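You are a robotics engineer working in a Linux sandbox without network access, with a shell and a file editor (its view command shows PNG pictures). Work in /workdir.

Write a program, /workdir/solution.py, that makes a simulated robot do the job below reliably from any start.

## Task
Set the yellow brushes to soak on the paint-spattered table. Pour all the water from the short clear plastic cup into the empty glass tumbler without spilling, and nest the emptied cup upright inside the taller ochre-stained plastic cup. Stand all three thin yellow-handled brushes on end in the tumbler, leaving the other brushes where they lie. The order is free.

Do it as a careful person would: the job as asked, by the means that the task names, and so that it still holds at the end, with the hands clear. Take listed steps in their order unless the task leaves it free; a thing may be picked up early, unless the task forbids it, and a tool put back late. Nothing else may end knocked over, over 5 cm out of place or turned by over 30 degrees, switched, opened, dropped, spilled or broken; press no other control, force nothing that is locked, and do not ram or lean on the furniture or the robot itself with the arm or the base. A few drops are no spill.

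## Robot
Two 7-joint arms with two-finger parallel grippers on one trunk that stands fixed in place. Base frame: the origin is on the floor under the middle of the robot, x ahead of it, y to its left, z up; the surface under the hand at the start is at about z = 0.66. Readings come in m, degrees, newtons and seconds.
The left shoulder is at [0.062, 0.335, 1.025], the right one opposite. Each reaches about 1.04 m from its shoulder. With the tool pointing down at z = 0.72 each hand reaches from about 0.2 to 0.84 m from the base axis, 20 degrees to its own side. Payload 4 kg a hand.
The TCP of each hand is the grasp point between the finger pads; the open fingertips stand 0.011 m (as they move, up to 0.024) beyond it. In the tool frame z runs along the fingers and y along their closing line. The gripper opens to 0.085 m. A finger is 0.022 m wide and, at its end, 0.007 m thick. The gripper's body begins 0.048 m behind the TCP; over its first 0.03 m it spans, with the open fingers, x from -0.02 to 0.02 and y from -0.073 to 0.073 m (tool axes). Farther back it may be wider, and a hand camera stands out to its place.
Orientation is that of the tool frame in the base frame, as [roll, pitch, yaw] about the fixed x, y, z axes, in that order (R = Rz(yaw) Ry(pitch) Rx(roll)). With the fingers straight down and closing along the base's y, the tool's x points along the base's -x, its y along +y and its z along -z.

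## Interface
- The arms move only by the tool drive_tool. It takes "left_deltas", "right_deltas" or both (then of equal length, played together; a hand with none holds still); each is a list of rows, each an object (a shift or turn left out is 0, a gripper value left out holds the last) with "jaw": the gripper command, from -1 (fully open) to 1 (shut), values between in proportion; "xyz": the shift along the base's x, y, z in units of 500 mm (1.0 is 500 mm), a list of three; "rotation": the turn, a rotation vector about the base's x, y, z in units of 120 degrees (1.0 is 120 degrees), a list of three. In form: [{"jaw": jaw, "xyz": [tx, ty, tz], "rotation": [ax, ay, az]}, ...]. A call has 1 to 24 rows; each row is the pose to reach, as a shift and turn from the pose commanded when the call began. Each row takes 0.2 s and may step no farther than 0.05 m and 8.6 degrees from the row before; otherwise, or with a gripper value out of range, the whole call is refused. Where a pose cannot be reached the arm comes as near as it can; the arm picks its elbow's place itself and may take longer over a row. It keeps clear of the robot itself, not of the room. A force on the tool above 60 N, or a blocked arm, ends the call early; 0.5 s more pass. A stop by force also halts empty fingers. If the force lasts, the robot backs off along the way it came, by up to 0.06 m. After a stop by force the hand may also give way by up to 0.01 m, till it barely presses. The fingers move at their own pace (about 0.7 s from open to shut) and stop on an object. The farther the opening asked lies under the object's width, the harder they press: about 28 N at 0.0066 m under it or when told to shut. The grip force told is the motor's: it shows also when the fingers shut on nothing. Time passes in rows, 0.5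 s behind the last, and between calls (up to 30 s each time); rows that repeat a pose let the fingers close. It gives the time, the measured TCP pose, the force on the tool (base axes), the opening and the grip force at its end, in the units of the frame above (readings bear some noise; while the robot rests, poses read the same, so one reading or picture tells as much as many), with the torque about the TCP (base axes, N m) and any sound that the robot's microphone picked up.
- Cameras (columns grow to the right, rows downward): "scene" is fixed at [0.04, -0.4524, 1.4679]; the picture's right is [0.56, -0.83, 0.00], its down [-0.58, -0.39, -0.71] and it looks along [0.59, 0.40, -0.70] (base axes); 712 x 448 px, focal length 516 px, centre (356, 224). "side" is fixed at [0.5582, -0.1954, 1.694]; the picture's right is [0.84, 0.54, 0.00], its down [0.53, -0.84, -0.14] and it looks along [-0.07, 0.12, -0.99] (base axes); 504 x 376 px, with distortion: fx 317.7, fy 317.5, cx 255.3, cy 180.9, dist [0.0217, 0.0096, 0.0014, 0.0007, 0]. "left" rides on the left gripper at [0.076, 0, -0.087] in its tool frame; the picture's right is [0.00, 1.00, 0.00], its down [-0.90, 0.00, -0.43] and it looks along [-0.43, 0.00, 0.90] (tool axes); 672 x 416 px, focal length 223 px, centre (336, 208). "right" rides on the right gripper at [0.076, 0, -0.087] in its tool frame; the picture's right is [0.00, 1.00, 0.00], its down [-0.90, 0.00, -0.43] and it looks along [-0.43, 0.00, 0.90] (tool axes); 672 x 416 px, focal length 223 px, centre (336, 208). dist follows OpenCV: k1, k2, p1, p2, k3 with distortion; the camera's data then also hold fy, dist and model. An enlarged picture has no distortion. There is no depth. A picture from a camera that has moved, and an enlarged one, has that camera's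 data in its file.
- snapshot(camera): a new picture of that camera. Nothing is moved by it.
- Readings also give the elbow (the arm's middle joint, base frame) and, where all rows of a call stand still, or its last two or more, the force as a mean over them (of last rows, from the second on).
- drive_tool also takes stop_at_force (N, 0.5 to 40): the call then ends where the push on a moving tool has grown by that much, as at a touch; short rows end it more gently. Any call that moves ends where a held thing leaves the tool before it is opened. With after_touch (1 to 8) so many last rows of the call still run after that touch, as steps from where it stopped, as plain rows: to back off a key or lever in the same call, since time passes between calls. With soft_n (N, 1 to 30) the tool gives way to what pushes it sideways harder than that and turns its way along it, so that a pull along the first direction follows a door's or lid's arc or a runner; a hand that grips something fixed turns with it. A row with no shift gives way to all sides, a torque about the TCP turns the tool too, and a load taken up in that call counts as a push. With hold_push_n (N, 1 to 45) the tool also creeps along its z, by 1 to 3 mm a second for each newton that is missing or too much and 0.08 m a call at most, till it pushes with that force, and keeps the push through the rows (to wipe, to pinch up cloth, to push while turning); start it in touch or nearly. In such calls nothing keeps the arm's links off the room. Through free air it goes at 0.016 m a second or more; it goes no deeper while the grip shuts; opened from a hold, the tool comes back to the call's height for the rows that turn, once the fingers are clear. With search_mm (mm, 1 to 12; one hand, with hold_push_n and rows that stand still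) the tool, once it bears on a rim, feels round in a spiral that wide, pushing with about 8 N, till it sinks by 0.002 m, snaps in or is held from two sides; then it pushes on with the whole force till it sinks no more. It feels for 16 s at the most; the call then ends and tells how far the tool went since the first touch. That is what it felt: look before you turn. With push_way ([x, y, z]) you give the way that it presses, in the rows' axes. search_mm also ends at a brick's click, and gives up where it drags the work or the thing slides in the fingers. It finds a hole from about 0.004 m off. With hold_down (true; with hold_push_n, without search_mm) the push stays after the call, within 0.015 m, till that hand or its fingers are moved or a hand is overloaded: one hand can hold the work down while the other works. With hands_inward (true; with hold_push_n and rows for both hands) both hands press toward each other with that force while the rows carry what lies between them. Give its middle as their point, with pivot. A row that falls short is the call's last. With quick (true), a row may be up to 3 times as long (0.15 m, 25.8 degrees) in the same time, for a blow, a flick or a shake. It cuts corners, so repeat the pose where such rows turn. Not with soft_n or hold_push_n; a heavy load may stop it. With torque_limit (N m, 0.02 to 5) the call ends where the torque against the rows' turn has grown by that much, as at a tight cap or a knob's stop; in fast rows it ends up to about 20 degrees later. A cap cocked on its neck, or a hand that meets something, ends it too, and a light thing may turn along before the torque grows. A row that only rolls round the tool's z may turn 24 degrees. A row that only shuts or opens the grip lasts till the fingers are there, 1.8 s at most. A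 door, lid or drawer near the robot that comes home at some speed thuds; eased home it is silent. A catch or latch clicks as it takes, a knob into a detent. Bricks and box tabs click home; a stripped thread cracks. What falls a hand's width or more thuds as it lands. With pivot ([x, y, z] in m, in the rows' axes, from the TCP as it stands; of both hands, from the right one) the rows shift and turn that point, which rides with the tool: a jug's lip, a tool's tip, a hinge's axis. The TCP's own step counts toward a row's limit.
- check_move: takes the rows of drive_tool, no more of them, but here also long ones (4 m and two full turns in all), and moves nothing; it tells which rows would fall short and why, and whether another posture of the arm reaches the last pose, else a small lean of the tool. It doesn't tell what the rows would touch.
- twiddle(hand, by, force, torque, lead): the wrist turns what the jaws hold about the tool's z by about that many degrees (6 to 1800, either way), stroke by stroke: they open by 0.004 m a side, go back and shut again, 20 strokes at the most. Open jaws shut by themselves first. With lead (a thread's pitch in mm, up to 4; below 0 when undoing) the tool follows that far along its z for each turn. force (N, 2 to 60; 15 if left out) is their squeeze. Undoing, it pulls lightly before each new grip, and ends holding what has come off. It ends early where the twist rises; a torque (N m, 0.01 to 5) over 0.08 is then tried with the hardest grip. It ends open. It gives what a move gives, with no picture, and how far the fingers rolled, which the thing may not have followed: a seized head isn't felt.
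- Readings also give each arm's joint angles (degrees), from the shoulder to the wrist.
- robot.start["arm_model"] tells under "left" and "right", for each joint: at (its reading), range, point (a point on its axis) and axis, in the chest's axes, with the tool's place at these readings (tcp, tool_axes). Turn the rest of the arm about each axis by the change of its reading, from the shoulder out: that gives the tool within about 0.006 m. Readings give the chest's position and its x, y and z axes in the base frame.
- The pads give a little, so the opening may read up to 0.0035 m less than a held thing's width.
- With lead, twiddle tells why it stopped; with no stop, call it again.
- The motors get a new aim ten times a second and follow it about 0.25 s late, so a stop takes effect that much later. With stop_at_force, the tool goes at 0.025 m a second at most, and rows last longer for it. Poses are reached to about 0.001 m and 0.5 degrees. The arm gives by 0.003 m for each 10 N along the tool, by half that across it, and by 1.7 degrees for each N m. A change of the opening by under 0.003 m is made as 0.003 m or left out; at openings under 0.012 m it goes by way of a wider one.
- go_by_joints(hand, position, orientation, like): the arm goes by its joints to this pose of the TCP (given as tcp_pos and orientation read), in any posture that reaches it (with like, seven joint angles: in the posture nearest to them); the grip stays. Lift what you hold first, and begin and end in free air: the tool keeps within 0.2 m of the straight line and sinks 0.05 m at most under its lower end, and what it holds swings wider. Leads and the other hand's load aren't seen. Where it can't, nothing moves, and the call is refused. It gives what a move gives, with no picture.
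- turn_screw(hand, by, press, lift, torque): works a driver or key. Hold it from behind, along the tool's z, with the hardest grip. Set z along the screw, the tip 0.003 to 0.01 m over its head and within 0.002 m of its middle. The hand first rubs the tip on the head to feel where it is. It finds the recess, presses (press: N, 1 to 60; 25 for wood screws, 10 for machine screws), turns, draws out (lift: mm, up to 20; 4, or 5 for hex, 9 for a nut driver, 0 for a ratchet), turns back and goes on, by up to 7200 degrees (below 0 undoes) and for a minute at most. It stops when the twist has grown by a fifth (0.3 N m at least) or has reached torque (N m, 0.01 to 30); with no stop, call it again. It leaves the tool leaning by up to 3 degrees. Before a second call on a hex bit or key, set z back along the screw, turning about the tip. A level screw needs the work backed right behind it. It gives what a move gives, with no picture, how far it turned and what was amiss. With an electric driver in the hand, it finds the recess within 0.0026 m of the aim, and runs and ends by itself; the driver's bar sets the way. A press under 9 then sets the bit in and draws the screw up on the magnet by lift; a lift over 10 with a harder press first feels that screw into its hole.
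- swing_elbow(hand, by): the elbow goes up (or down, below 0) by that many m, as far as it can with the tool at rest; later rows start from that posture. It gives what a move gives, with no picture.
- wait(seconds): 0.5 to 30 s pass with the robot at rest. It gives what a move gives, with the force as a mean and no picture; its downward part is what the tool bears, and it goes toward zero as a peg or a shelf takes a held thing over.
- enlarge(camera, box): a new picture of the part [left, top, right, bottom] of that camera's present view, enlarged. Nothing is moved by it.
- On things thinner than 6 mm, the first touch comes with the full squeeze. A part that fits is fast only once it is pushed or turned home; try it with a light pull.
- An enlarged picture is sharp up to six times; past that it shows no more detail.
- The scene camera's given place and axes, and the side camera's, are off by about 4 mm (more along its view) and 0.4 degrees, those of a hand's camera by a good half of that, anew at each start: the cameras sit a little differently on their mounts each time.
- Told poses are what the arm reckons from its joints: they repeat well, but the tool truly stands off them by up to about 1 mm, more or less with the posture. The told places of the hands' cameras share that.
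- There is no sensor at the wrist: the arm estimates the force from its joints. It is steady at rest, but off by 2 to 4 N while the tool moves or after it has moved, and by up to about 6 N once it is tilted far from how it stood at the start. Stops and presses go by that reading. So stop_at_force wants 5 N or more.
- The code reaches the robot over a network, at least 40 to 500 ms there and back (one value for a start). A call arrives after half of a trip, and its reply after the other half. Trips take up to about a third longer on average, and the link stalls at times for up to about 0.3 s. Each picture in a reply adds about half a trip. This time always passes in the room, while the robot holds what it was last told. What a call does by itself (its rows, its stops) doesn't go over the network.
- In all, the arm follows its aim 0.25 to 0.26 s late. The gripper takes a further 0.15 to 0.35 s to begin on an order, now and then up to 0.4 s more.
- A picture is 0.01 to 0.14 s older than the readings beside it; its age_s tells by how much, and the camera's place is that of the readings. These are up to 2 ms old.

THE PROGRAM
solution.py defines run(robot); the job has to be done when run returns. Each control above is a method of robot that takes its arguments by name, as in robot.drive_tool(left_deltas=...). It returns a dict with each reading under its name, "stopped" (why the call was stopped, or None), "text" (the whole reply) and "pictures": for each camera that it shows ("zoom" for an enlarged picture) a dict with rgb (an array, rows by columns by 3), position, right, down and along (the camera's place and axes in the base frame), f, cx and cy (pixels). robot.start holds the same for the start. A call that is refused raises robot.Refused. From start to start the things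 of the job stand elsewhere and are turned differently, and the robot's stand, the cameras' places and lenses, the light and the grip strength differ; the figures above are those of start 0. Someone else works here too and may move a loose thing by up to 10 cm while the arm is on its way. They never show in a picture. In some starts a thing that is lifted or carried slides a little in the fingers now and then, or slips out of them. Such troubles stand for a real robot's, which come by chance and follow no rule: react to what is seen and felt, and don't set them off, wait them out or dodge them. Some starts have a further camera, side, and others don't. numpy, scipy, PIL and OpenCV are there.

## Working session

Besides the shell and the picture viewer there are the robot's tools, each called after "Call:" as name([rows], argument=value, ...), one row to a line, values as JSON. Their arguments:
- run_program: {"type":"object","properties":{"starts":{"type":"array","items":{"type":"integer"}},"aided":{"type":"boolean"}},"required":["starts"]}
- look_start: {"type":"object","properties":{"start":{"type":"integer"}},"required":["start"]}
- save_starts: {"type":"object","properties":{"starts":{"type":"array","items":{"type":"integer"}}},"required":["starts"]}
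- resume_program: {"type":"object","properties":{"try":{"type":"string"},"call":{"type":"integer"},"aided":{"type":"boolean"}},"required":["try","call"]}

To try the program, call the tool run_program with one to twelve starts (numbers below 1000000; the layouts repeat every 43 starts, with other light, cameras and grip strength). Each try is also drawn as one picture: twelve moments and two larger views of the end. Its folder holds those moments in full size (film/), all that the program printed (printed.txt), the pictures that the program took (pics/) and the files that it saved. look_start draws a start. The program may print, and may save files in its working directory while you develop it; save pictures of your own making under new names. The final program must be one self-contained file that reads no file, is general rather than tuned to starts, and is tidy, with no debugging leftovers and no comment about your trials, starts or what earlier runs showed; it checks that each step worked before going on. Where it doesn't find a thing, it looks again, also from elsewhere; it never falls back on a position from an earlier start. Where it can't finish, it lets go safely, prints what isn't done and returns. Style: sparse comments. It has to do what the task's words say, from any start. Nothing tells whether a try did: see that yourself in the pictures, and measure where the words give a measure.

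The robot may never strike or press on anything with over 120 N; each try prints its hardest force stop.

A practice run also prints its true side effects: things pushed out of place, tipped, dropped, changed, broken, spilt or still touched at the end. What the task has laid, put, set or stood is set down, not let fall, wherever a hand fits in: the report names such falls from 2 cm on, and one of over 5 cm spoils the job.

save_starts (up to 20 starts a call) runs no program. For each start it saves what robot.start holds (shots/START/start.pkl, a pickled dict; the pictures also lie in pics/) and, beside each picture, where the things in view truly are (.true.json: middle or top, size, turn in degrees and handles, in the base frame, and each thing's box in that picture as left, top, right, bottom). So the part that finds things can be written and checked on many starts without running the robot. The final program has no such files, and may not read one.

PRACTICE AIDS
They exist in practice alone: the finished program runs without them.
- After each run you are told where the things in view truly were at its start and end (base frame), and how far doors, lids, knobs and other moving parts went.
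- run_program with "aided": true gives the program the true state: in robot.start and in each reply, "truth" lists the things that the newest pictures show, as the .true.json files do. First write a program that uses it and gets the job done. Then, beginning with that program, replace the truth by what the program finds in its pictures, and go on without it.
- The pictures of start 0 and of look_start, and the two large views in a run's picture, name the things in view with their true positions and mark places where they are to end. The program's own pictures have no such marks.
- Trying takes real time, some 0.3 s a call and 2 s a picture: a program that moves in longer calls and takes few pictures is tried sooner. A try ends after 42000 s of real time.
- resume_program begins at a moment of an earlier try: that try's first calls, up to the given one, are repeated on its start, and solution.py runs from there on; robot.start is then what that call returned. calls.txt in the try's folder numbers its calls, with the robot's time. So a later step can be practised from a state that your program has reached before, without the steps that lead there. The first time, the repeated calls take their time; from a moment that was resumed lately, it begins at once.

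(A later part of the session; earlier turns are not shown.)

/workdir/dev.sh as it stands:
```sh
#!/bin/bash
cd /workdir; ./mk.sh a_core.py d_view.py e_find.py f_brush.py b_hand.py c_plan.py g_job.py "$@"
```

```bash
cd /workdir && cat src/c_plan.py src/g_job.py
```

```text
# ---------------------------------------------------------------- the cup's motions

def pinch(lean):
    """Tool pose, in the cup's frame, with the wall on the x side deep between the fingers.
    The tool leans along the wall, over its camera."""
    out, along, _ = np.eye(3)
    axes = turn(along, TAPER) @ turn(out, lean) @ np.stack([along, out, -UP], 1) @ turn(UP, np.pi * (lean > 0))
    back = tip_depth(0.005) - (PINCH_DEPTH - 0.011 * abs(np.sin(lean))) / np.cos(lean)
    return pose(np.array([PINCH_RADIUS, -0.01 * np.tan(lean), CUP[2]]) - back * axes[:, 2], axes)


def fingertips(held):
    """How high over the cup's foot the fingers end."""
    return carry(held, np.array([[x, 0, tip_depth(0.005)] for x in (-0.011, 0.011)]))[:, 2].min()


def pouring(glass, way, yaw, tilts):
    """Cup poses that tip it along the way while its lip stays over the tumbler's mouth."""
    axes = turn(heading(way + np.pi / 2), tilts) @ turn(UP, yaw)
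    lip = CUP[1] * heading(way - yaw) + CUP[2] * UP
    rise = np.clip(0.031 / np.tan(np.minimum(tilts + TAPER, 1.5)), 0.02, CUP[2] + 0.012)
    return pose(glass - 0.01 * heading(way) + (GLASS[2] + rise)[:, None] * UP - axes @ lip, axes)


def nesting(rim, away, yaw, depth):
    """Cup poses that bring its foot into the mouth at rim aslant, and right it as it sinks."""
    depths = np.r_[-0.09, -0.05, np.linspace(-0.022, depth, 7)]
    tilts = np.interp(depths, [-0.022, 0.012, 0.055], np.radians([30, 24, 0]))
    axes = turn(heading(away + np.pi / 2), tilts) @ turn(UP, yaw)
    feet = rim - depths[:, None] * axes[:, :, 2]
    feet[:2] = feet[2] + np.array([[0.11], [0.05]]) * heading(away) + 0.008 * UP
    return pose(feet, axes)


# ---------------------------------------------------------------- the brushes' motions

def brush_grasp(reach, slant, facing):
    """Tool pose, in the brush's frame, that far from its tip, with the camera toward the butt (1) or the tip (-1).
    That frame lies at the tip of the bristles, with x along the handle and z up while the brush lies on the table."""
    axes = turn([0, 1, 0], slant) @ np.diag([facing, -facing, -1.0])
    lowest = tip_depth(0.005) * np.cos(slant) + 0.011 * abs(np.sin(slant))
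    height = lowest - BRUSH_RADIUS + 0.0005
    return pose([reach + height * np.tan(slant), 0, height], axes)


def standing(glass, way, lean, spin):
    """Brush poses that lower its tip into the tumbler and leave it leaning along the way."""
    out = np.array([-0.003, -0.003, -0.008, -0.014, -0.019])
    heights = GLASS[2] + np.array([0.045, 0.02, -0.01, -0.05, GLASS_FLOOR + 0.005 - GLASS[2]])
    leans = np.minimum(lean, np.radians([14, 14, 14, 18, 30]))
    axes = turn(heading(way + np.pi / 2), leans) @ turn(UP, way + spin) @ turn([0, 1, 0], -np.pi / 2)
    return pose(glass + out[:, None] * heading(way) + heights[:, None] * UP, axes)


def leaning(glass, way, length):
    """The two ends of a brush at rest in the tumbler."""
    tip = glass + GLASS_FLOOR * UP - 0.025 * heading(way)
    return tip, tip + length * unit(glass + GLASS[2] * UP + 0.029 * heading(way) - tip)


# ---------------------------------------------------------------- the job

SIZES = {"cup": CUP, "tumbler": GLASS, "ochre cup": OCHRE}
RATERS = {"cup": (rim_rater, 0.39), "tumbler": (tumbler_rater, 0.62), "ochre cup": (rim_rater, 0.36)}
# Camera places, each with its target, in the table's frame.
OVERHEAD = [((0.17, -0.15, 1.11), (0.18, -0.15, TABLE_Z)), ((0.22, -0.08, 1.09), (0.2, -0.04, TABLE_Z)),
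            ((0.1, -0.15, 1.09), (0.06, -0.15, TABLE_Z)), ((0.17, -0.2, 1.07), (0.2, -0.27, TABLE_Z))]
ASLANT = [(eye, (0.32, -0.18, 0.7)) for eye in ((0.08, -0.14, 0.98), (0.2, 0.03, 0.98), (0.12, -0.24, 1.0))]
TOPS = [(eye, (0.33, -0.15, 0.8)) for eye in ((0.24, -0.15, 1.15), (0.2, -0.08, 1.1), (0.18, -0.22, 1.1))]
SHELF = [(eye, (0.21, -0.4, 0.8)) for eye in ((0.18, -0.27, 1.08), (0.13, -0.29, 1.05), (0.24, -0.25, 1.05))]


class Job:
    """One hand does the work, and the other one watches the table."""

    def __init__(self, robot):
        self.robot = robot
        self.hand, self.watcher = Hand(robot, "right"), Hand(robot, "left")
        self.table = None
        self.places = {}  # feet of the vessels that stand
        self.standing = []  # (way, length) of the brushes in the tumbler
        self.doubted = []  # tips of the brushes that seemed to have been moved
        self.repeats = 0  # how often the present step has failed again
        self.held = None  # the tool's pose in the frame of what it holds
        self.pinched = None  # that pose as the cup was taken
        self.trail = []  # tool poses on the way that the held thing came
        self.first_opening = self.sunk = 0.0
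        self.poured = self.nested = self.soaking = False

    # ------------------------------------------------------------ seeing

    def at(self, *points):
        return carry(self.table, np.array(points, float))

    def block(self, xs, ys, zs):
        return self.at(*itertools.product(xs, ys, zs))

    def across(self, degrees):
        """Angles in the base frame, from angles to the table's front edge."""
        return np.arctan2(self.table[1, 0], self.table[0, 0]) + np.radians(degrees)

    def obstacles(self, ignored=None):
        return (furniture(self.table) + trunk(self.robot.start) + self.watcher.body()
                + [vessel(place, SIZES[name]) for name, place in self.places.items() if name != ignored]
                + [rod(*leaning(self.places["tumbler"], *brush), 0.012) for brush in self.standing])

    def viewpoints(self, places):
        """Takes the hand's camera to each of the places that it can reach, in another order after each setback."""
        for eye, target in np.roll(places, -self.repeats, 0):
            try:
                self.hand.gaze(self.at(eye), [0], self.at(target)[0], self.obstacles())
            except Failed:
                continue
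            yield

    def find_table(self):
        hands = self.watcher, self.hand
        views = [hand.plain for hand in hands]
        for shift in ((0, 0, 0.1), (-0.1, 0, 0), (0.2, 0, 0), None):
            table = find_table(views)
            if table is not None:
                self.table = trim_table(views, table)
                return
            if shift is not None:
                for hand in hands:
                    hand.move(shifted(hand.pose, shift))
                views = [View(self.robot.snapshot(camera=hand.name)["pictures"][hand.name]) for hand in hands]
        raise Failed("the table wasn't found")

    def post_watcher(self):
        target = self.at((0.31, -0.17, 0.8))[0]
        shoulders = [np.linalg.norm(hand.arm.points[1] - target) for hand in (self.hand, self.watcher)]
        if shoulders[0] > shoulders[1] + 0.12:
            self.hand, self.watcher = self.watcher, self.hand
        best = -110 if self.watcher.name == "left" else -20
        angles = np.array(list(itertools.product(range(best - 20, best + 21, 10), range(45, 66, 5))))
        eyes = np.array([target - 0.6 * aim(self.across(a), np.radians(b))[:, 2] for a, b in angles])
        costs = 0.02 * np.abs(angles[:, 0] - best) + 0.08 * angles[:, 1]
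        self.watcher.gaze(eyes, costs, target, furniture(self.table) + trunk(self.robot.start) + self.hand.body())
        self.robot.wait(seconds=1)

    def settle_cameras(self):
        """Looks at the spatter from several sides, to learn each camera's true mount and colour cast."""
        hand = self.hand
        top = self.block((0, 0.38), (-0.33, 0), [TABLE_Z])
        views, cameras = [self.watcher.look(top), self.watcher.plain, hand.plain], [0, 0, 1]
        for places in (ASLANT, OVERHEAD):
            for _ in itertools.islice(self.viewpoints(places), 1):
                views.append(hand.look(top, 2))
        route = hand.route(hand.q - np.eye(7)[6] * np.copysign(2.6, hand.q[6]), self.obstacles())
        if route is not None and hand.travel(route):
            views.append(hand.look(top, 2))
        cameras += [1] * (len(views) - len(cameras))
        mounts = calibrate(views, cameras, self.table)
        if mounts is None:
            raise Failed("the table's spatter wasn't seen")
        for view, camera in zip(views, cameras):
            view.frame = view.frame @ mounts[camera]
        self.table = trim_table(views[3:], self.table)
        hand.yard = box(self.table, 0.05, 0.42, -0.3, -0.05, 0, 0.93)
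        patch = grid(self.table, np.arange(0.02, 0.28, 0.002), np.arange(-0.28, -0.02, 0.002), TABLE_Z)
        for each, mount, view in zip((self.watcher, hand), mounts, (views[0], views[-1])):
            each.mount, each.white = mount, view.sample(view.rgb, patch)[view.sees(patch)].mean(0)

    def raters(self, name, near, reach, hands):
        size = SIZES[name]
        span = np.vstack([near + circle(reach + size[1], 12) + z * UP for z in (0, size[2])])
        return [RATERS[name][0](hand.look(span, 4 if hand is self.watcher else 2), near, size) for hand in hands]

    def vacant(self, name, places):
        """Those of the places at which no other vessel stands."""
        for other, place in self.places.items():
            if other != name:
                places = places[np.linalg.norm(places - place, axis=1) > 0.06]
        return places

    def locate(self, name):
        shelved = name == "ochre cup"
        near = self.at((0.21, -0.4, OCHRE_RIM_Z - OCHRE[2]) if shelved else (0.3, -0.18, TABLE_Z))[0]
        hands = [self.hand] if shelved else [self.hand, self.watcher]
        for _ in self.viewpoints(SHELF if shelved else ASLANT + TOPS):
            place, rating = best_place(self.raters(name, near, 0.13, hands), self.vacant(name, around(near, 0.15)))
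            if rating > RATERS[name][1]:
                self.places[name] = place
                return place
        raise Failed(f"the {name} wasn't found")

    def has_moved(self, name, hands):
        """Looks whether the vessel is plainly somewhere else by now, and notes where."""
        old = self.places[name]
        raters = self.raters(name, old, 0.1, hands)
        _, still = best_place(raters, around(old, 0.004))
        place, rating = best_place(raters, self.vacant(name, around(old, 0.11)))
        if rating > max(still + 0.12, 1.1 * RATERS[name][1]):
            self.places[name] = place
        return self.places[name] is not old

    # ------------------------------------------------------------ holding

    def advance(self, poses, step):
        self.hand.move(poses, step=step)
        self.trail.extend(poses)

    def let_go(self):
        self.hand.grip(BRUSH_OPENING)
        self.hand.load, self.held, self.trail, self.sunk = NO_BALLS, None, [], 0.0

    def retrace(self):
        """Takes the held thing back the way it came, till it touches the table."""
        hand, back = self.hand, np.array(self.trail[::-1])
        if np.abs(back[0] - hand.pose).max() > 0.1:
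            hand.begin([(back, 0)], self.obstacles())
        down = shifted(back[-1], self.sunk * UP)
        heights = back[:, 2, 3] - down[2, 3]
        hand.trace(back[heights > 0.1], self.obstacles())
        hand.move([*back[(heights > 0.005) & (heights <= 0.1)], shifted(down, 0.005 * UP)], step=0.015)
        hand.drive(down, step=0.005, stop_at_force=6)

    def put_back(self):
        """Sets down what the hand may hold, lets go and draws away. If its way is barred, it goes straight."""
        hand = self.hand
        if not self.trail:
            return
        try:
            if hand.holds():
                self.retrace()
        except (Failed, self.robot.Refused):
            if hand.holds():
                origin = self.trail[0]
                hand.drive(shifted(origin, (hand.pose - origin)[2, 3] * UP), step=0.015)
                hand.drive(origin, step=0.005, stop_at_force=8)
        self.let_go()
        hand.drive(shifted(hand.pose, -0.06 * hand.pose[:3, 2]), step=0.015)

    def persist(self, step, tries):
        for failures in range(tries):
            self.repeats = max(0, failures - 1)
            try:
                return step()
            except (Failed, self.robot.Refused) as failure:
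                self.put_back()
                if failures + 1 == tries:
                    raise
                print("Trying again:", failure)

    # ------------------------------------------------------------ the cup

    def cup_room(self, cups, held, obstacles):
        """Least clearance of the hand and the cup on each path of cup poses."""
        return np.minimum(swept(cups @ held, hand_balls(0.008), obstacles),
                          swept(cups, vessel_balls(CUP), obstacles) + 0.003).min(-1)

    def pours(self, held, starts):
        """Ways to pour from these cup poses on, as (tool path, cost, number of the start, way, yaw)."""
        obstacles = self.obstacles("cup")
        angles = np.array([(way, way + side) for way in self.across(range(0, 360, 15))
                           for side in np.radians(range(75, 286, 15))])
        tips = np.array([pouring(self.places["tumbler"], *pair, TILTS) for pair in angles])
        free = self.cup_room(tips, held, obstacles)
        angles, tips, free = (values[free > 0.008] for values in (angles, tips, free))
        for number, start in enumerate(starts if len(tips) else []):
            transits = np.array([line(start, cups[0], 5) for cups in tips])
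            room = np.minimum(free, self.cup_room(transits, held, obstacles))
            turns = np.linalg.norm(gap(start, tips[:, 0])[1], axis=1)
            for k in np.nonzero((room > 0.003) & (turns < 2.8))[0]:
                path = np.concatenate([transits[k], tips[k, 1:]]) @ held
                yield path, 0.2 * turns[k] - 40 * min(room[k], 0.02), number, *angles[k]

    def lifts(self, foot):
        """Places that the cup's foot passes as it rises clear of the tumbler and the card."""
        rise = foot + 0.025 * UP
        tops = foot + self.block((0, -0.02, 0.02, -0.04), (0.03, 0.015, 0, 0.045, 0.06), [0.115]) - self.table[:3, 3]
        ways = pose(np.linspace(rise, tops, 25, axis=1), np.eye(3))
        free = swept(ways, vessel_balls(CUP), self.obstacles("cup")[1:])
        top = tops[np.argmin(np.maximum(0, 0.012 - free).max(1) + np.maximum(0, 0.012 - free).mean(1))]
        return np.vstack([np.linspace(foot, rise, 4)[1:], np.linspace(rise, top, 4)[1:]])

    def pick_cup(self):
        hand, foot = self.hand, self.locate("cup")
        obstacles = self.obstacles("cup")
        cups = pose(np.vstack([foot, self.lifts(foot)]), turn(UP, self.across(np.arange(0, 360, 7.5)))[:, None])
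        options = []
        for held in map(pinch, np.radians([-32, 32])):
            down = cups[:, :1] @ np.array([shifted(held, -back * held[:3, 2]) for back in (0.08, 0.046, 0)])
            up = cups[:, 1:] @ held
            free = np.minimum(swept(down, hand_balls(CUP_OPENING), obstacles).min(1),
                              swept(up, hand_balls(0.008), obstacles).min(1))
            usable = np.nonzero(free > 0.004)[0]
            for path, cost, number, _, _ in self.pours(held, cups[usable, -1]):
                k = usable[number]
                cost += self.repeats * hand.random.random() - 40 * min(free[k], 0.02)
                options.append((np.concatenate([down[k], up[k], path]), cost, held))
        hand.grip(CUP_OPENING)
        path, _, held = hand.begin(options, self.obstacles())
        for k in (1, 2):
            _, rating = best_place(self.raters("cup", foot, 0.01, [hand]), around(foot, 0.004))
            if rating < 0.25 or self.has_moved("tumbler", [self.watcher]) or hand.drive(path[k], step=0.015):
                hand.move(path[0])
                raise Failed("the cup or the tumbler isn't where it was")
        self.pinched = self.held = held
        self.trail = [path[2]]
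        del self.places["cup"]
        hand.shut()
        self.first_opening = hand.opening
        self.check_cup()
        for part in (path[3:6], path[6:9]):
            self.advance(part, step=0.012)
            self.check_cup()

    def check_cup(self):
        """Sees how the cup sits in the fingers. It may have slid a little, but mustn't hang by its bead."""
        hand = self.hand
        if hand.opening < 0.0015:
            raise Failed("the cup isn't in the fingers")
        rim = carry(hand.pose @ np.linalg.inv(self.pinched), circle(CUP[1] + 0.012, 12) + CUP[2] * UP)
        closed = max(0, self.first_opening - hand.opening)
        held, rating = fit_held_cup(hand.look(rim, 2), hand.pose, self.pinched, closed)
        if rating > 0.38 and np.abs(held - self.held)[:3].dot([0.04, 0.04, 0.04, 1]).max() > 0.005:
            self.held = held
        hand.load = moved(np.linalg.inv(self.held), vessel_balls(CUP))
        hanging = hand.opening < 0.0042
        self.sunk = PINCH_DEPTH - 0.005 if hanging else max(0, fingertips(self.held) - fingertips(self.pinched))
        if self.sunk > (0.019 if self.poured else 0.013) or rating < 0.27:
            raise Failed("the cup has slipped")

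    def bring_cup_over(self):
        hand = self.hand
        while True:
            options = list(self.pours(self.held, [hand.pose @ np.linalg.inv(self.held)]))
            path, _, _, way, yaw = hand.choose(options, self.obstacles())
            for tool in path[:5]:
                hand.trace([tool], self.obstacles())
                self.trail.append(tool)
            self.check_cup()
            if not self.has_moved("tumbler", [self.watcher]):
                return pouring(self.places["tumbler"], way, yaw, TILTS)

    def pour(self):
        hand, cups, passed = self.hand, self.bring_cup_over(), []
        try:
            for cup in cups[1:]:
                passed.append(hand.q)
                hand.trace([cup @ self.held], self.obstacles())
                self.check_cup()
            if (hand.pose @ np.linalg.inv(self.held))[2, 2] > np.cos(TILTS[-1] - 0.2):
                raise Failed("the cup didn't tip far enough")
            self.robot.wait(seconds=1.5)
            self.poured = True
        finally:
            hand.hop(passed[::-1])

    def nest(self):
        hand = self.hand
        self.check_cup()

        def way_in(yaw):
            mouth = self.places["ochre cup"] + OCHRE[2] * UP + 0.0015 * self.table[:3, 1]
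            return nesting(mouth, self.across(90), yaw, fingertips(self.held) - 0.0075)

        obstacles, options = self.obstacles("ochre cup"), []
        for yaw in np.radians(range(0, 360, 5)):
            cups = way_in(yaw)
            free = min(swept(cups @ self.held, hand_balls(0.006), obstacles).min(),
                       swept(cups, vessel_balls(CUP), obstacles).min() + 0.004)
            if free > 0:
                options.append((cups @ self.held, -200 * min(free, 0.02), yaw))
        _, _, yaw = hand.begin(options, self.obstacles())
        self.check_cup()
        if self.has_moved("ochre cup", [hand, self.watcher]):
            return self.nest()
        try:
            for part, step in ((slice(0, 3), 0.02), (slice(2, 5), 0.008), (slice(5, None), 0.008)):
                hand.move(way_in(yaw)[part] @ self.held, step=step, spin=3)
                if part.stop:
                    self.check_cup()
        except Failed:
            hand.move(way_in(yaw)[2::-1] @ self.held, step=0.015)
            raise
        self.let_go()
        clear = shifted(hand.pose, -0.04 * hand.pose[:3, 2])
        hand.move([clear, shifted(clear, 0.06 * self.table[:3, 1] - 0.02 * clear[:3, 2])], step=0.02)

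    def sees_nested(self):
        """Whether the short cup's rim lies level, just inside the ochre cup's."""
        flush = self.places["ochre cup"] + (OCHRE[2] - CUP[2]) * UP
        places = np.concatenate([around(flush - below * UP, 0.024) for below in np.arange(-0.004, 0.018, 0.002)])
        for _ in self.viewpoints(SHELF):
            if best_place(self.raters("cup", places.mean(0), 0.03, [self.hand]), places)[1] > 0.4:
                return True
        return False

    def empty_and_nest(self):
        if not (self.poured and self.sees_nested()):
            if self.poured:
                self.locate("ochre cup")
            self.pick_cup()
            if not self.poured:
                self.pour()
            self.nest()
            if not self.sees_nested():
                raise Failed("the cup isn't in the ochre cup")
        self.nested = True

    def do_cup(self):
        self.persist(self.empty_and_nest, 6)

    # ------------------------------------------------------------ the brushes

    def survey(self):
        """The yellow brushes that two views show lying on the table. Notes when all stand in the tumbler."""
        top = self.block((-0.02, 0.4), (-0.33, 0.02), [TABLE_Z])
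        views = []
        for _ in self.viewpoints(OVERHEAD):
            self.has_moved("tumbler", [self.watcher])
            views += [self.watcher.look(top), self.hand.look(top)]
            lying = [(frame, length) for frame, length in find_brushes(views[-1], self.table)
                     if any(trace_handle(view, frame, HEAD, length)[1] > 0.45 for view in views[:-1])
                     and not (self.standing and rises_from(self.places["tumbler"], views[-1], frame, length))]
            self.soaking = not lying and len(self.standing) >= BRUSHES and self.sees_standing()
            if lying or self.soaking:
                return lying
        self.soaking = len(self.standing) < BRUSHES and self.sees_standing()
        return []

    def sees_standing(self):
        tumbler = self.places["tumbler"]
        span = np.vstack([tumbler + circle(0.06, 8) + z * UP for z in (0.1, 0.16)])
        return any(count_standing(self.hand.look(span), self.watcher.look(span), tumbler) >= BRUSHES
                   for _ in self.viewpoints(TOPS))

    def confirm_brush(self, frame, reach, end):
        """The brush's frame as the hand sees it from close above, or None if it seems to have been moved.
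        Yellow paint can mask a handle's end, so that doesn't count against a brush found twice in one place."""
        view = self.hand.look(np.vstack([carry(frame, circle(0.02, 4) + (x, 0, 0)) for x in (reach, end)]), 2)
        way = np.sign(end - reach)
        traced, rating = trace_handle(view, frame, *sorted((reach - 0.03 * way, end - 0.005 * way)))
        ends_there = abs(handle_ends(view, traced, reach)[int(way > 0)] - end) < 0.02
        if rating > 0.55 and (ends_there or any(np.linalg.norm(frame[:3, 3] - tip) < 0.01 for tip in self.doubted)):
            return traced
        self.doubted.append(frame[:3, 3])
        return None

    def brush_grasps(self, lying):
        """Ways to take one of the brushes, as (tool path, cost, brush, grasp, reach, end of the handle in view)."""
        obstacles, fingers = self.obstacles()[1:], hand_balls(BRUSH_OPENING)
        for brush, slant, facing in itertools.product(lying, np.radians(range(-36, 37, 12)), (1, -1)):
            frame, length = brush
            others = neighbours(brush, lying)
            end = length if facing > 0 else HEAD
            for reach in np.arange(0.065, length - 0.015, 0.015):
                held = brush_grasp(reach, slant, facing)
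                path = shifted(np.array([frame @ held] * 4), np.linspace(0.09 * UP, 0, 4))
                free = swept(path, fingers, obstacles).min()
                if abs(end - reach) < 0.097 and free > 0.002:
                    free = min(free, 0.012, swept(path, fingers, obstacles[:1] + others).min())
                    cost = 10 * abs(slant) + 30 * abs(reach - 0.128) - facing - 150 * length
                    cost += 10 * (free < 0) - 100 * free + 8 * self.repeats * self.hand.random.random()
                    yield path, cost, brush, held, reach, end

    def fit_to_stand(self, grasps):
        """Those of the grasps that keep the hand clear of the tumbler once the brush is on end."""
        for path, cost, brush, held, reach, end in grasps:
            ways = len(self.stands(held)) if reach > 0.1 and abs(held[0, 2]) < 0.5 else 0
            if ways:
                yield path, cost + 50 / (1 + ways), brush, held, reach, end

    def pick_brush(self, lying):
        hand = self.hand
        if abs(hand.opening - BRUSH_OPENING) > 0.003:
            hand.grip(BRUSH_OPENING)
        grasps = list(self.brush_grasps(lying))
        try:
            path, _, brush, held, reach, end = hand.begin(list(self.fit_to_stand(grasps)), self.obstacles())
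        except Failed:
            path, _, brush, held, reach, end = hand.begin(grasps, self.obstacles())
        frame, length = brush
        for height, settings in ((0.008, {"step": 0.02}), (-0.006, {"step": 0.005, "stop_at_force": 5})):
            frame = self.confirm_brush(frame, reach, end)
            if frame is None:
                hand.move(path[0])
                raise Failed("a brush isn't where it was")
            hand.drive(shifted(frame @ held, height * UP), **settings)
        self.held, self.trail = held, [hand.pose]
        hand.load = moved(np.linalg.inv(held), rod_balls([0, 0, 0], [length, 0, 0], 0.008, 12))
        hand.shut()
        self.check_brush()
        self.advance(shifted(hand.pose, 0.09 * UP)[None], step=0.02)
        self.check_brush()
        return brush

    def check_brush(self):
        if not 0.0025 < self.hand.opening < 0.0075:
            raise Failed("the fingers don't hold one brush")

    def stands(self, held):
        """Ways to stand the brush in the tumbler and to draw away from it, as (tool path, cost, way)."""
        ways = [way for way in self.across(range(-120, 121, 10))
                if all(abs(way - taken) > np.radians(28) for taken, _ in self.standing)]
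        angles = np.array(list(itertools.product(ways, np.radians([14, 22]), np.radians(range(-60, 61, 20)))))
        paths = np.array([standing(self.places["tumbler"], *row) for row in angles]) @ held
        paths = np.concatenate([paths, shifted(paths[:, -1:], 0.01 * UP - 0.05 * paths[:, -1:, :3, 2])], 1)
        free = swept(paths, hand_balls(BRUSH_OPENING), self.obstacles()).min(1)
        best = self.across(-10), np.radians(14 if self.standing else 22), 0
        costs = np.abs(angles - best) @ [1, 6, 1.5] - 100 * np.minimum(free, 0.015)
        return [(paths[k], costs[k], angles[k, 0]) for k in np.nonzero(free > 0.004)[0]]

    def stand_brush(self, length):
        hand = self.hand
        path, _, way = hand.begin(self.stands(self.held), self.obstacles())
        self.check_brush()
        if self.has_moved("tumbler", [self.watcher]):
            return self.stand_brush(length)
        stop = hand.drive(path[1:5], step=0.015)
        if stop and hand.opening > 0.0025:
            hand.move(path[0], step=0.015)
            raise Failed(stop)
        self.let_go()
        hand.move(shifted(hand.pose, path[5, :3, 3] - path[4, :3, 3]), step=0.015)
        self.standing.append((way, length))

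    def carry_aside(self, brush, lying):
        """Takes the held brush over a spot where it can be laid down and grasped better."""
        frame, length = brush
        obstacles, fingers = self.obstacles()[1:] + neighbours(brush, lying), hand_balls(BRUSH_OPENING)
        middles = self.block(np.linspace(0.09, 0.24, 6), np.linspace(-0.22, -0.06, 9), [frame[2, 3]])
        axes = turn(UP, np.radians(range(-60, 61, 20))) @ frame[:3, :3]
        frames = pose(middles[:, None], axes).reshape(-1, 4, 4) @ level((-length / 2, 0), 0)
        balls = rod_balls([0, 0, 0], [length, 0, 0], BRUSH_RADIUS, 20)
        frames = frames[(box(self.table, 0.01, 0.36, -0.26, -0.02, 0, 1)(carry(frames, balls[:, :3])) < 0).all(1)]
        balls = np.vstack([balls, moved(self.held, fingers), moved(brush_grasp(0.125, 0, 1), fingers)])
        options = [(shifted(np.array([tool] * 4), np.linspace(0.09 * UP, 0, 4)), -200 * min(free, 0.03))
                   for tool, free in zip(frames @ self.held, swept(frames, balls, obstacles)) if free > 0.005]
        self.trail = list(self.hand.begin(options, self.obstacles())[0][::-1])

    def next_brush(self):
        lying = self.survey()
        if lying:
            brush = self.pick_brush(lying)
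            try:
                self.stand_brush(brush[1])
            except Failed:
                if self.hand.holds():
                    self.carry_aside(brush, lying)
                raise
        return bool(lying)

    def do_brushes(self):
        for _ in range(2 * BRUSHES):
            if not self.persist(self.next_brush, 6):
                break

    def prepare(self):
        self.find_table()
        self.post_watcher()
        self.settle_cameras()
        for name in ("ochre cup", "cup", "tumbler"):
            self.locate(name)


def run(robot):
    job = Job(robot)
    for step in (job.prepare, job.do_cup, job.do_brushes):
        try:
            step()
        except (Failed, robot.Refused) as failure:
            print("Stopped:", failure)
            if step == job.prepare:
                break
    parts = {"pouring the water": job.poured, "nesting the cup": job.nested, "standing the brushes": job.soaking}
    for part, done in parts.items():
        print("Done:" if done else "Not done:", part)
```

```bash
cd /workdir && cat src/d_view.py src/e_find.py src/f_brush.py; cat sm.py; cat src/z_dev.py
```

```text
# ---------------------------------------------------------------- pictures

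class View:
    """A picture and its camera. White is the mean colour of the table top, as that camera sees it."""

    def __init__(self, picture, mount=np.eye(4), white=None):
        self.rgb, self.white = np.asarray(picture["rgb"], np.float32), white
        self.grey = np.log(self.rgb.mean(2) + 12)
        axes = np.array([picture[name] for name in ("right", "down", "along")]).T
        self.frame = pose(picture["position"], axes) @ mount
        self.focal, self.centre = picture["f"], np.array([picture["cx"], picture["cy"]])

    def local(self, points):
        return (points - self.frame[:3, 3]) @ self.frame[:3, :3]

    def pixels(self, points):
        local = self.local(points)
        return self.centre + self.focal * local[..., :2] / np.maximum(local[..., 2:], 1e-3)

    def sees(self, points):
        pixels = self.pixels(points)
        return ((pixels > 0) & (pixels < self.grey.shape[::-1])).all(-1)

    def shows(self, points):
        """Whether all the points are in the picture, and not behind the camera's own hand."""
        x, y, z = self.local(points).T
        return (self.sees(points) & (y < 0.05 * z + 0.5 * np.maximum(0, np.abs(x) - 0.2 * z))).all()

    def sample(self, image, points):
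        return lookup(image, self.pixels(points))

    def tracer(self, point, width=0.002):
        """Gives a function that rates curves near the point, from 1 on a thin bright line to -1 on a dark one."""
        sigma = max(0.8, 0.45 * width * self.scale(point))
        smooth = blur(self.grey, sigma)
        xx, xy, yy = (cv2.Sobel(smooth, -1, *order) * sigma ** 2 / 4 for order in ((2, 0), (1, 1), (0, 2)))
        ridges = np.dstack([xx - yy, 2 * xy, xx + yy])
        ridges /= np.linalg.norm(ridges, axis=2, keepdims=True) + 0.03
        ridges[[0, -1]] = ridges[:, [0, -1]] = 0

        def rate(curves):
            pixels = self.pixels(curves).astype(np.float32)
            x, y = np.moveaxis(unit(np.gradient(pixels, axis=-2)), -1, 0)
            a, b, c = np.moveaxis(lookup(ridges, pixels), -1, 0)
            return (0.7 * (a * (x * x - y * y) + b * 2 * x * y) - 0.3 * c).mean(-1)
        return rate

    def scale(self, point):
        """Pixels to a metre at that point."""
        return self.focal / max(self.local(point)[2], 0.02)


def lookup(image, pixels):
    """The image's values at these pixels. Past its border the border's values go on."""
    rows = (pixels - 0.5).astype(np.float32).reshape(-1, pixels.shape[-2], 2)
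    values = [cv2.remap(image, part, None, cv2.INTER_LINEAR, borderMode=cv2.BORDER_REPLICATE)
              for part in np.array_split(rows, len(rows) // 30000 + 1)]
    return np.concatenate(values).reshape(pixels.shape[:-1] + image.shape[2:])


def blur(image, sigma):
    return cv2.GaussianBlur(image, (0, 0), max(sigma, 0.1))


def grid(frame, xs, ys, z):
    """Points (len(xs), len(ys), 3) of a level patch in that frame."""
    return carry(frame, np.stack(np.broadcast_arrays(xs[:, None], ys, z), -1))


def peak(values):
    return np.unravel_index(np.argmax(values), values.shape)


def level(point, angle):
    return pose([point[0], point[1], 0], turn(UP, angle))


def find_table(views):
    """Rough frame at the table's free corner. The top is spattered, and two views agree at its height."""
    cell = 0.004
    points = grid(np.eye(4), np.arange(0, 1.05, cell), np.arange(-0.7, 0.7, cell), TABLE_Z)
    seen = [ndimage.binary_erosion(view.sees(points), iterations=3) for view in views]
    flats = [view.sample(blur(view.grey, 0.6), points) for view in views]
    a, b = [(blur(flat, 0.8) - blur(flat, 3)) * mask for flat, mask in zip(flats, seen)]
    b = max((np.roll(b, by, (0, 1)) for by in itertools.product(range(-2, 3), repeat=2)), key=lambda c: (a * c).sum())
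    agree = blur(a * b, 2.5) / np.sqrt((blur(a * a, 2.5) + 3e-4) * (blur(b * b, 2.5) + 3e-4))
    top = (agree - 0.35) * seen[0] * seen[1]
    for flat, mask in zip(flats, seen):
        busy = np.minimum(*(blur(np.abs(np.gradient(flat, axis=axis)), 1.2) for axis in (0, 1)))
        top += (np.minimum(busy / 0.08, 1) - 0.5) * mask * np.where(seen[0] & seen[1], 0.5, 1.5)
    near = np.arange(-90, 91) * cell
    best = (-np.inf, None)
    for angle in np.radians(range(-45, 180, 2)):
        x, y = np.moveaxis(grid(level((0, 0), -angle), near, near, 0), -1, 0)[:2]
        inside, round_it = [(x > -m) & (x < 0.24) & (y < m) & (y > -0.3) for m in (0, 0.05)]
        fit = cv2.filter2D(top, -1, (2.0 * inside - round_it) / inside.sum(), borderType=cv2.BORDER_CONSTANT)
        fit[-unit(points[..., :2]) @ heading(angle + np.pi / 2)[:2] < 0.77] = -1
        best = max(best, (fit.max(), level(points[peak(fit)], angle)), key=lambda b: b[0])
    return best[1] if best[0] > 0.5 else None


def trim_table(views, table):
    """Moves the frame onto the two straight edges at which the spatter ends."""
    across, along = np.arange(-0.045, 0.0455, 0.001), np.arange(0.015, 0.3, 0.001)
    step = np.r_[np.ones(12), np.zeros(3), -np.ones(12)] / 12
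    fits = []
    for angle in np.radians(np.arange(-6, 6.1, 0.2)):
        frame = table @ level((0, 0), angle)
        ends = []
        for edge in (grid(frame, along, across, TABLE_Z), np.swapaxes(grid(frame, -across, -along, TABLE_Z), 0, 1)):
            score = 0
            for view in views:
                slopes = np.abs(np.gradient(blur(view.sample(view.grey, edge), 0.7)))
                busy, straight = (np.minimum(slopes, 0.05) * view.sees(edge).all(1)[:, None]).mean(1)
                score = score + np.correlate(busy, step) + (straight - busy)[13:-13]
            ends.append(score)
        front, side = (across[13 + np.argmax(end)] for end in ends)
        fits.append((sum(end.max() for end in ends), frame @ level((-side, front), 0)))
    return max(fits, key=lambda fit: fit[0])[1]


def nudge(values):
    """Poses from rows of a shift and a rotation vector."""
    return pose(values[:, :3], Rotation.from_rotvec(values[:, 3:]).as_matrix())


def ground(frames, rays):
    """Where rays, given in their cameras' frames, meet the table top."""
    rays = np.einsum("nij,nj->ni", frames[:, :3, :3], rays)
    return frames[:, :3, 3] + rays * (TABLE_Z - frames[:, 2, 3:]) / rays[:, 2:]


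def calibrate(views, cameras, table):
    """Corrections for the mounts of two cameras that make all their views agree on the spatter."""
    half, play = 20, 15
    points = grid(table, np.arange(-0.015, 0.38, 0.001), np.arange(-0.35, 0.015, 0.001), TABLE_Z)
    flats = [view.sample(blur(view.grey, 0.5), points) for view in views]
    flats = [blur(flat, 1.2) - blur(flat, 6) for flat in flats]
    seen = [ndimage.minimum_filter(view.sees(points), 2 * half) for view in views]
    wide = half + play
    spots = list(itertools.product(*(range(wide, size - wide, 2 * half) for size in points.shape[:2])))
    which, rays = [], []
    for (a, b), (i, j) in itertools.product(itertools.combinations(range(len(views)), 2), spots):
        if seen[a][i, j] and seen[b][i, j]:
            fit = cv2.matchTemplate(flats[b][i - wide:i + wide + 1, j - wide:j + wide + 1],
                                    flats[a][i - half:i + half + 1, j - half:j + half + 1], cv2.TM_CCOEFF_NORMED)
            if fit.max() > 0.6:
                which.append((a, b))
                twins = points[i, j], points[tuple(np.add(peak(fit), (i - play, j - play)))]
                rays.append([views[k].local(p) for p, k in zip(twins, (a, b))])
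    if len(which) < 20:
        return None
    which, rays = np.array(which), np.array(rays)
    spread = np.tile(np.repeat([0.0025, 0.0045], 3), 2)

    def misfit(values):
        mounts = nudge((values * spread).reshape(2, 6))
        frames = np.array([view.frame @ mounts[camera] for view, camera in zip(views, cameras)])
        apart = (ground(frames[which[:, 0]], rays[:, 0]) - ground(frames[which[:, 1]], rays[:, 1]))[:, :2] / 0.0015
        return np.r_[0.4 * (apart / (1 + (apart ** 2).sum(1, keepdims=True)) ** 0.25).ravel(), values]
    return nudge((optimize.least_squares(misfit, np.zeros(12)).x * spread).reshape(2, 6))


# ---------------------------------------------------------------- vessels

def circle(radius, count=64):
    angles = np.arange(count) * 2 * np.pi / count
    return radius * np.c_[np.cos(angles), np.sin(angles), np.zeros(count)]


def rim_rater(view, near, size):
    """Gives a function that rates places for the foot of a plastic cup, by its white rim."""
    rate = view.tracer(near + size[2] * UP)
    return lambda feet: rate(feet[:, None] + circle(size[1] - 0.001) + (size[2] - 0.0005) * UP)


def tumbler_rater(view, near, size):
    """The same for the tumbler: a dark rim, and a body that is hazier than the spatter round it."""
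    foot, rim, height = size
    rate = view.tracer(near + height * UP)
    kernel = np.ones((round(0.002 * view.scale(near + height / 2 * UP)) | 1,) * 2, np.uint8)
    darkest = blur(cv2.erode(blur(view.grey, 0.7), kernel), 0.7)
    side, arc = np.linspace(0.05, 0.95, 16), np.linspace(-1.4, 1.4, 12)
    angles = np.r_[np.full(16, np.pi / 2), np.full(16, -np.pi / 2), arc, arc + np.pi]
    shares = np.r_[side, side, np.full(12, 0.02), np.ones(12)]

    def outline(frames, grown):
        radii = foot + shares * (rim - foot) + grown - 0.0015
        points = np.c_[radii * np.cos(angles), radii * np.sin(angles), shares * height]
        return view.sample(darkest, carry(frames, points))

    def rate_feet(feet):
        x, y, _ = (view.frame[:3, 3] - feet).T
        frames = pose(feet, turn(UP, np.arctan2(y, x)))
        haze = [np.tanh((outline(frames, -by) - outline(frames, by)) / 0.3).mean(1) for by in (0.002, 0.004)]
        return np.mean(haze, 0) - rate(feet[:, None] + circle(rim - 0.0015, 48) + height * UP)
    return rate_feet


def around(point, reach, step=0.002):
    steps = np.arange(-round(reach / step), round(reach / step) + 1) * step
    return point + grid(np.eye(4), steps, steps, 0).reshape(-1, 3)


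def best_place(raters, places):
    """The place at or close to one of these with the best mean rating, and that rating.
    Cameras disagree a little, so each rater may choose its own spot there."""
    parts = np.array_split(places, len(places) // 4000 + 1)
    ratings = np.concatenate([sum(rater(part) for rater in raters) for part in parts])
    spots = np.array([around(place, 0.002, 0.0005) for place in places[np.argsort(ratings)[-20:]]])
    ratings = np.array([[rater(part) for rater in raters] for part in spots])
    best = np.argmax(ratings.max(2).mean(1))
    return spots[best, ratings[best].argmax(1)].mean(0), ratings[best].max(1).mean()


def search(score, spread):
    """The values with the best score, about as far from zero as spread, and that score."""
    random = np.random.default_rng(0)
    values = spread * random.normal(size=(20000, len(spread))) * random.uniform(0.1, 1.5, (20000, 1))
    for shrink in (0.25, 0.12, 0.06, 0.03, 0.015):
        best = values[np.argsort(score(values))[-40:]]
        values = np.vstack([best, np.repeat(best, 30, 0) + shrink * spread * random.normal(size=(1200, len(spread)))])
    scores = score(values)
    return values[np.argmax(scores)], scores.max()


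def fit_held_cup(view, tool, held, closed):
    """The tool's pose in the frame of the pinched cup, and the rating of the cup's rim there.
    The cup can swivel or sink. Either takes its bead toward the ends of the pads, which have closed by then."""
    grip = pose([PINCH_RADIUS, 0, CUP[2] - 0.008], np.eye(3))
    frame, side = tool @ np.linalg.inv(held) @ grip, np.sign(held[1, 3])
    open_arc = np.roll(circle(CUP[1] - 0.001), 5, 0)[:46] * [1, side, 1]
    rim = carry(np.linalg.inv(grip), open_arc + (CUP[2] - 0.0005) * UP)
    rate = view.tracer(frame[:3, 3], 0.0025)
    spread = [0.0012, 0.0015, 0.006, 0.1, 0.025, 0.005] + closed * np.array([0.3, 0.8, 2, 25, 0, 0])

    def slid(values):
        values = values - [0, 0, 0, 60 * closed * side, 0, 0]
        rise, swivel = values[:, 2:3], np.abs(values[:, 3:4])
        return frame @ nudge(values + rise * [0.15, 0.4 * side, 0, 0, 0, 0] - swivel * [0.006, 0, 0.006, 0, 0, 0])

    def score(values):
        excess = np.abs(values[:, 2] - np.clip(values[:, 2], -0.005 - 4 * closed, 0.002))
        return rate(carry(slid(values), rim)) - 0.008 * ((values / spread) ** 2).sum(1) - 100 * excess
    values, rating = search(score, spread)
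    return grip @ np.linalg.inv(slid(values[None])[0]) @ tool, rating


# ---------------------------------------------------------------- brushes

def tint(view, points):
    return np.log(view.sample(view.rgb, points) / view.white + 0.06)


def yellowness(view, points):
    """From 0 to 1: how much the colour at these points is that of the handles. In the shade it is browner."""
    r, g, b = np.moveaxis(tint(view, points), -1, 0)
    off = np.maximum(g - r + 0.05, r - g - 0.05 - 0.3 * np.clip(-0.3 - g, 0, 1))
    return np.clip((g - b - 0.25) / 0.35, 0, 1) * np.clip((0.28 - off) / 0.1, 0, 1) * view.sees(points)


def stripe(view, frames, along):
    """How much the x axes of these frames look like a handle, at the given distances along them."""
    across = np.array([-0.0045, -0.001, 0, 0.001, 0.0045])
    points = carry(frames, grid(np.eye(4), along, across, 0).reshape(-1, 3))
    yellow = yellowness(view, points).reshape(points.shape[:-2] + (len(along), 5))
    return yellow[..., 1:4].mean(-1) - 0.55 * yellow[..., [0, 4]].min(-1)


def trace_handle(view, frame, near, far):
    """Moves the frame's x axis onto the handle that lies close to it from near to far. Also rates it."""
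    steps = np.array([(0, shift, 0, 0, 0, angle) for shift in np.linspace(-0.005, 0.005, 21)
                      for angle in np.radians(np.linspace(-3, 3, 21))])
    middle = level(((near + far) / 2, 0), 0)
    ratings = stripe(view, frame @ middle @ nudge(steps), np.arange(near, far, 0.002) - middle[0, 3]).mean(1)
    best = np.average(steps, 0, np.exp((ratings - ratings.max()) / 0.03))
    return frame @ middle @ nudge(best[None])[0] @ np.linalg.inv(middle), ratings.max()


def handle_ends(view, frame, inside):
    """Where the handle that covers this distance along the frame's x axis begins and ends."""
    steps = np.arange(0, 0.25, 0.001)
    gains = [np.cumsum(stripe(view, frame, inside + way * steps) - 0.42) for way in (-1, 1)]
    return inside - steps[np.argmax(gains[0])], inside + steps[np.argmax(gains[1])]


def headedness(view, end):
    """Rates an end of a handle, out of which the frame's x axis points, as the one with the head:
    it is the thicker one, and a plain grey ferrule and dark bristles follow it."""
    along = np.arange(-0.025, 0.04, 0.001)
    colour = tint(view, grid(end, along, np.array([-0.0007, 0, 0.0007]), 0)).mean(1)
    colour -= np.median(colour[:22, :2])
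    ferrule, bristles = colour[27:51] - (-0.2, -0.15, -0.08), colour[55:64] + 0.8
    flaws = [(np.abs(ferrule).mean(1), 0.5), (2 * ferrule.std(1), 0.4), (0.5 * np.abs(bristles).mean(1), 0.35),
             (2 * np.abs(ferrule[3:] - ferrule[:-3]).mean(1), 0.6)]
    width = np.median(yellowness(view, grid(end, along[5:23], np.linspace(-0.003, 0.003, 25), 0)), 0).mean()
    return width - sum(np.minimum(flaw, most).mean() for flaw, most in flaws)


def find_brushes(view, table):
    """The yellow brushes that lie on the table, as (frame at the tip, length), the plainest first."""
    middle = table @ pose([0.23, -0.17, TABLE_Z + BRUSH_RADIUS], np.eye(3))
    steps = np.arange(-0.33, 0.33, 0.001)
    yellow = yellowness(view, grid(middle, steps, steps, 0)).astype(np.float32)
    yellow[np.abs(steps) > 0.27], yellow[:, np.abs(steps) > 0.195] = 0, 0
    spots = []
    for degrees in range(180):
        turned = cv2.warpAffine(yellow, cv2.getRotationMatrix2D((330, 330), -degrees, 1), yellow.shape)
        ridge = cv2.blur(turned, (3, 1)) - 0.55 * np.minimum(np.roll(turned, 5, 1), np.roll(turned, -5, 1))
        fit = cv2.blur(ridge, (1, 100))
        for i, j in zip(*np.nonzero((fit > 0.4) & (fit == cv2.dilate(fit, np.ones((61, 9)))))):
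            spots.append((fit[i, j], middle @ level((0, 0), np.radians(degrees)) @ level((steps[i], steps[j]), 0)))
    brushes = []
    for _, frame in sorted(spots, key=lambda spot: -spot[0]):
        points = carry(frame, np.linspace([-0.05, 0, 0], [0.05, 0, 0], 10))
        if any(np.sum(rod(*brush_ends(*brush), 0.006)(points) < 0) > 3 for brush in brushes):
            continue
        near, far = -0.05, 0.05
        for _ in range(2):
            frame, rating = trace_handle(view, frame, min(near, -0.04), max(far, 0.04))
            near, far = handle_ends(view, frame, 0)
            if rating < 0.5:
                break
        if rating > 0.5 and 0.09 < far - near < 0.26:
            if headedness(view, frame @ level((far, 0), 0)) > headedness(view, frame @ level((near, 0), np.pi)):
                frame, near, far = frame @ level((0, 0), np.pi), -far, -near
            brushes.append((frame @ level((near - HEAD, 0), 0), far - near + HEAD))
    return [(frame, length) for frame, length in brushes
            if view.shows(carry(frame, np.linspace([HEAD - 0.02, 0, 0], [length + 0.005, 0, 0], 10)))]


def brush_ends(frame, length):
    return frame[:3, 3], frame[:3, 3] + length * frame[:3, 0]


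def neighbours(brush, lying):
    return [rod(*brush_ends(*other), BRUSH_RADIUS) for other in lying if other is not brush]


def rises_from(tumbler, view, frame, length):
    """Whether a brush that seems to lie on the table points at the tumbler's floor, from its mouth or beyond."""
    mouth = ground(view.frame[None], view.local(tumbler + GLASS[2] * UP)[None])[0]
    tip, butt = brush_ends(frame, length)
    behind = rod(tip, butt, 0.05)(mouth) < 0 or ((tip + butt) / 2 - mouth) @ (mouth - tumbler) > 0
    return behind and abs((tumbler - tip) @ frame[:3, 1]) < 0.04


def count_standing(top, side, tumbler):
    """How many handles rise from the tumbler's floor and lean on its rim. Two may lie side by side."""
    tips = around(tumbler + GLASS_FLOOR * UP, 0.028, 0.007)
    tips = tips[np.linalg.norm(tips - tumbler, axis=1) < 0.031]
    rests = tumbler + GLASS[2] * UP + np.vstack([circle(radius, 240) for radius in (0.021, 0.025, 0.029)])
    handles = tips[:, None, None] + unit(rests - tips[:, None])[:, :, None] * np.linspace(0.105, 0.155, 16)[:, None]
    handles = handles.reshape(-1, 16, 3)
    ratings = yellowness(top, handles).mean(1) * (yellowness(side, handles).mean(1) > 0.5)
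    lines = top.pixels(handles[np.argsort(-ratings)[:np.sum(ratings > 0.75)]]) / top.scale(tumbler + 0.13 * UP)
    count = 0
    while len(lines):
        x, y = unit(lines[0, -1] - lines[0, 0])
        offsets = (lines[:, 8] - lines[0, 8]) @ [y, -x]
        bundle = np.abs(offsets) < 0.0075
        count += np.searchsorted([0.0015, 0.006], np.ptp(offsets[bundle]))
        lines = lines[~bundle]
    return count
import sys,re,glob,collections,numpy as np
for d in sorted(glob.glob('runs/%s_*'%sys.argv[1]),key=lambda d:int(d.split('start')[1])):
    T=open(d+'/say.txt').read().replace('np.float32','').split('\n');q=collections.defaultdict(list);ex=[];mv=[]
    for i,l in enumerate(T):
        m=re.search(r'best_place (\w+)<(\w+) n(\d+) q([-\d.]+) err ([\d.]+)',l)
        if m:
            k=m[1][:4]+'<'+m[2][:5]
            if m[1]=='has_moved':
                if int(m[3])>100:
                    m0=re.search(r'q([-\d.]+)',T[i-1]);mv.append(float(m[4])-float(m0[1]));continue
            q[k].append((float(m[4]),float(m[5])))
        m=re.search(r'fit_held_cup .* q([-\d.]+) w([\d.]+) sunk ([-\d.]+) err ([\d.]+)',l)
        if m:q['held'].append((float(m[1]),float(m[4])));q['sunk'].append((float(m[2])*1000,float(m[3])))
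        if re.search('Trying|Stopped|Not done|REFUSED|STOP|SHORT|DRIFT|Error|False',l):ex.append(l[:110])
    print(d[5:],' '.join('%s %.2f/%.0f'%(k,min(a for a,b in v),max([b for a,b in v if b<900]+[-1])) for k,v in q.items()),'mv %.2f'%max(mv+[0]),'cnt',re.findall(r'count_standing \S+ (\d+)',' '.join(T)))
    for l in ex:print('     ',l)


import pickle,sys,traceback,time as _time
TXT=[];LOG=[];ST={'n':0,'truth':[],'job':None}
def say(*a): TXT.append(('%.0f '%max(ST['job'].hand.reply['t'],ST['job'].watcher.reply['t']) if ST['job'] else '')+' '.join(str(x) for x in a).replace('np.float64',''))
def _things(r):
    t=r.get('truth',[]); return t['things'] if isinstance(t,dict) else t
def _stack():
    f=sys._getframe(2);o=[]
    while f:
        if f.f_code.co_name in vars(Job) :o.append(f.f_code.co_name)
        f=f.f_back
    return [x for x in o if x not in('raters','persist')]
class _Robot:
    def __init__(s,r):s.r=r;s.start=r.start;s.Refused=r.Refused
    def __getattr__(s,n):
        def call(**k):
            try:r=getattr(s.r,n)(**k)
            except s.Refused as e: say('REFUSED',n,str(e)[:150]);raise
            if r.get('pictures'):ST['truth']+=[t for t in _things(r) if t not in ST['truth']]
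            if n=='check_move' and 'short' in r['text']:say('REFUSED check',_stack()[:1],r['text'][-170:])
            if n=='enlarge':ST['tiles'].append(r['pictures']['zoom'])
            if r.get('stopped') and 'stop_at_force' not in k:say('STOP',n,r['stopped'][:120])
            return r
        return call
_read=Hand.read
def read(self,reply):self.reply=reply;return _read(self,reply)
Hand.read=read
_look=Hand.look
def look(self,points,zoom=4):
    ST['truth']=[];ST['tiles']=[];v=_look(self,points,zoom);j=ST['job']
    drift=max(np.abs(np.array(t['position'])-ST['tiles'][0]['position']).max() for t in ST['tiles'])
    if drift>0.0004:say('DRIFT',drift)
    LOG.append(dict(tag=_stack(),t=j.hand.reply['t'],hand=self.name,png=cv2.imencode('.png',v.rgb.astype(np.uint8))[1],frame=v.frame.copy(),focal=v.focal,centre=v.centre,white=v.white,truth=ST['truth'],pose=j.hand.pose,opening=j.hand.opening,table=j.table,places=dict(j.places),held=j.held,standing=list(j.standing),tiles=len(ST['tiles'])))
    return v
Hand.look=look
def _near(p,names):
    T=[t for e in LOG[-2:] for t in e['truth'] if t['name'] in names]
    return min([round(1000*float(np.linalg.norm(np.array(t['centre'][:2])-p[:2])),1) for t in T]+[999])
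def _wrap(name,show):
    f=globals()[name]
    def g(*a):
        r=f(*a);say(name,'<'.join(_stack()[:2]),show(r,*a));return r
    globals()[name]=g
_wrap('best_place',lambda r,ra,pl:'n%d q%.2f err %s'%(len(pl),r[1],_near(r[0],('plastic water cup','brush glass','ochre-stained cup'))))
_wrap('fit_held_cup',lambda r,v,tool,h,s:'q%.2f w%.4f sunk %.1f err %s'%(r[1],ST['job'].hand.opening,1000*(fingertips(r[0])-fingertips(h)),_near(carry(tool@np.linalg.inv(r[0]),0.039*UP[None])[0],('plastic water cup',))))
_wrap('find_brushes',lambda r,v,t:[(round(l,3),_near(F[:3,3]+l/2*F[:3,0],('fine brush',))) for F,l in r])
_wrap('count_standing',lambda r,v,w,t:r)
_cb=Job.confirm_brush
def cb(self,frame,reach,end):
    r=_cb(self,frame,reach,end);LOG[-1]['args']=(frame,reach,end);say('confirm %.3f %.3f'%(end,reach),r is not None and (1000*(np.linalg.inv(frame)@r@[reach,0,0,1])[1]).round(1));return r
cb.__name__='confirm_brush';Job.confirm_brush=cb
_init=Job.__init__
def init(self,robot):_init(self,robot);ST['job']=self
Job.__init__=init
_begin=Hand.begin
def begin(self,opts,*a):
    t=_time.process_time();k=_begin(self,opts,*a);say('begin',self.name,_stack()[:1],len(opts),'cost %.2f (min %.2f)'%(k[1],min(o[1] for o in opts)),np.degrees(self.q).round().astype(int).tolist(),'%.1fs'%(_time.process_time()-t));return k
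Hand.begin=begin
_drive=Hand.drive
def drive(self,path,*a,**k):
    r=_drive(self,path,*a,**k);a,b=gap(self.pose,np.reshape(path,(-1,4,4))[-1])
    if not r and (np.linalg.norm(a)>0.003 or np.linalg.norm(b)>0.026):say('SHORT',_stack()[:1],(1000*a).round(1),np.degrees(b).round(1),np.degrees(self.q).round())
    return r
Hand.drive=drive
_print=print
def print(*a):say(*a);_print(*a)
_run=run
def run(robot):
    try:_run(_Robot(robot))
    except Exception as e: say(traceback.format_exc());_print('EXC',repr(e))
    pickle.dump(LOG,open('log.pkl','wb'));open('say.txt','w').write('\n'.join(TXT)+'\n')
```

```bash
cd /workdir && cp -r src src_bak5 && ./dev.sh z_dev.py && time python sim.py none '[7,21,0,5,11,14]' 2>&1 | tail -30
```

```text
7 none  OK 3 pp634 nt18 ph100 sh193 ph66 sh97 ph28 sh57 50s 
21 none  OK 3 x pp103 nt16 ph78 sh141 ph56 x sh79 ph28 x x sh56 62s 
0 none  OK 3 pp117 nt18 ph95 sh176 ph64 sh80 ph26 sh62 44s 
5 none  OK 3 pp123 nt11 ph81 sh150 ph39 sh13 ph9 sh19 47s 
11 none  OK 3 pp269 nt11 ph85 sh175 ph46 sh89 ph18 sh56 43s 
14 none  OK 3 pp92 nt18 ph104 sh172 ph66 sh86 ph28 sh54 45s 
real	4m57.461s
user	4m50.259s
sys	0m1.196s
```

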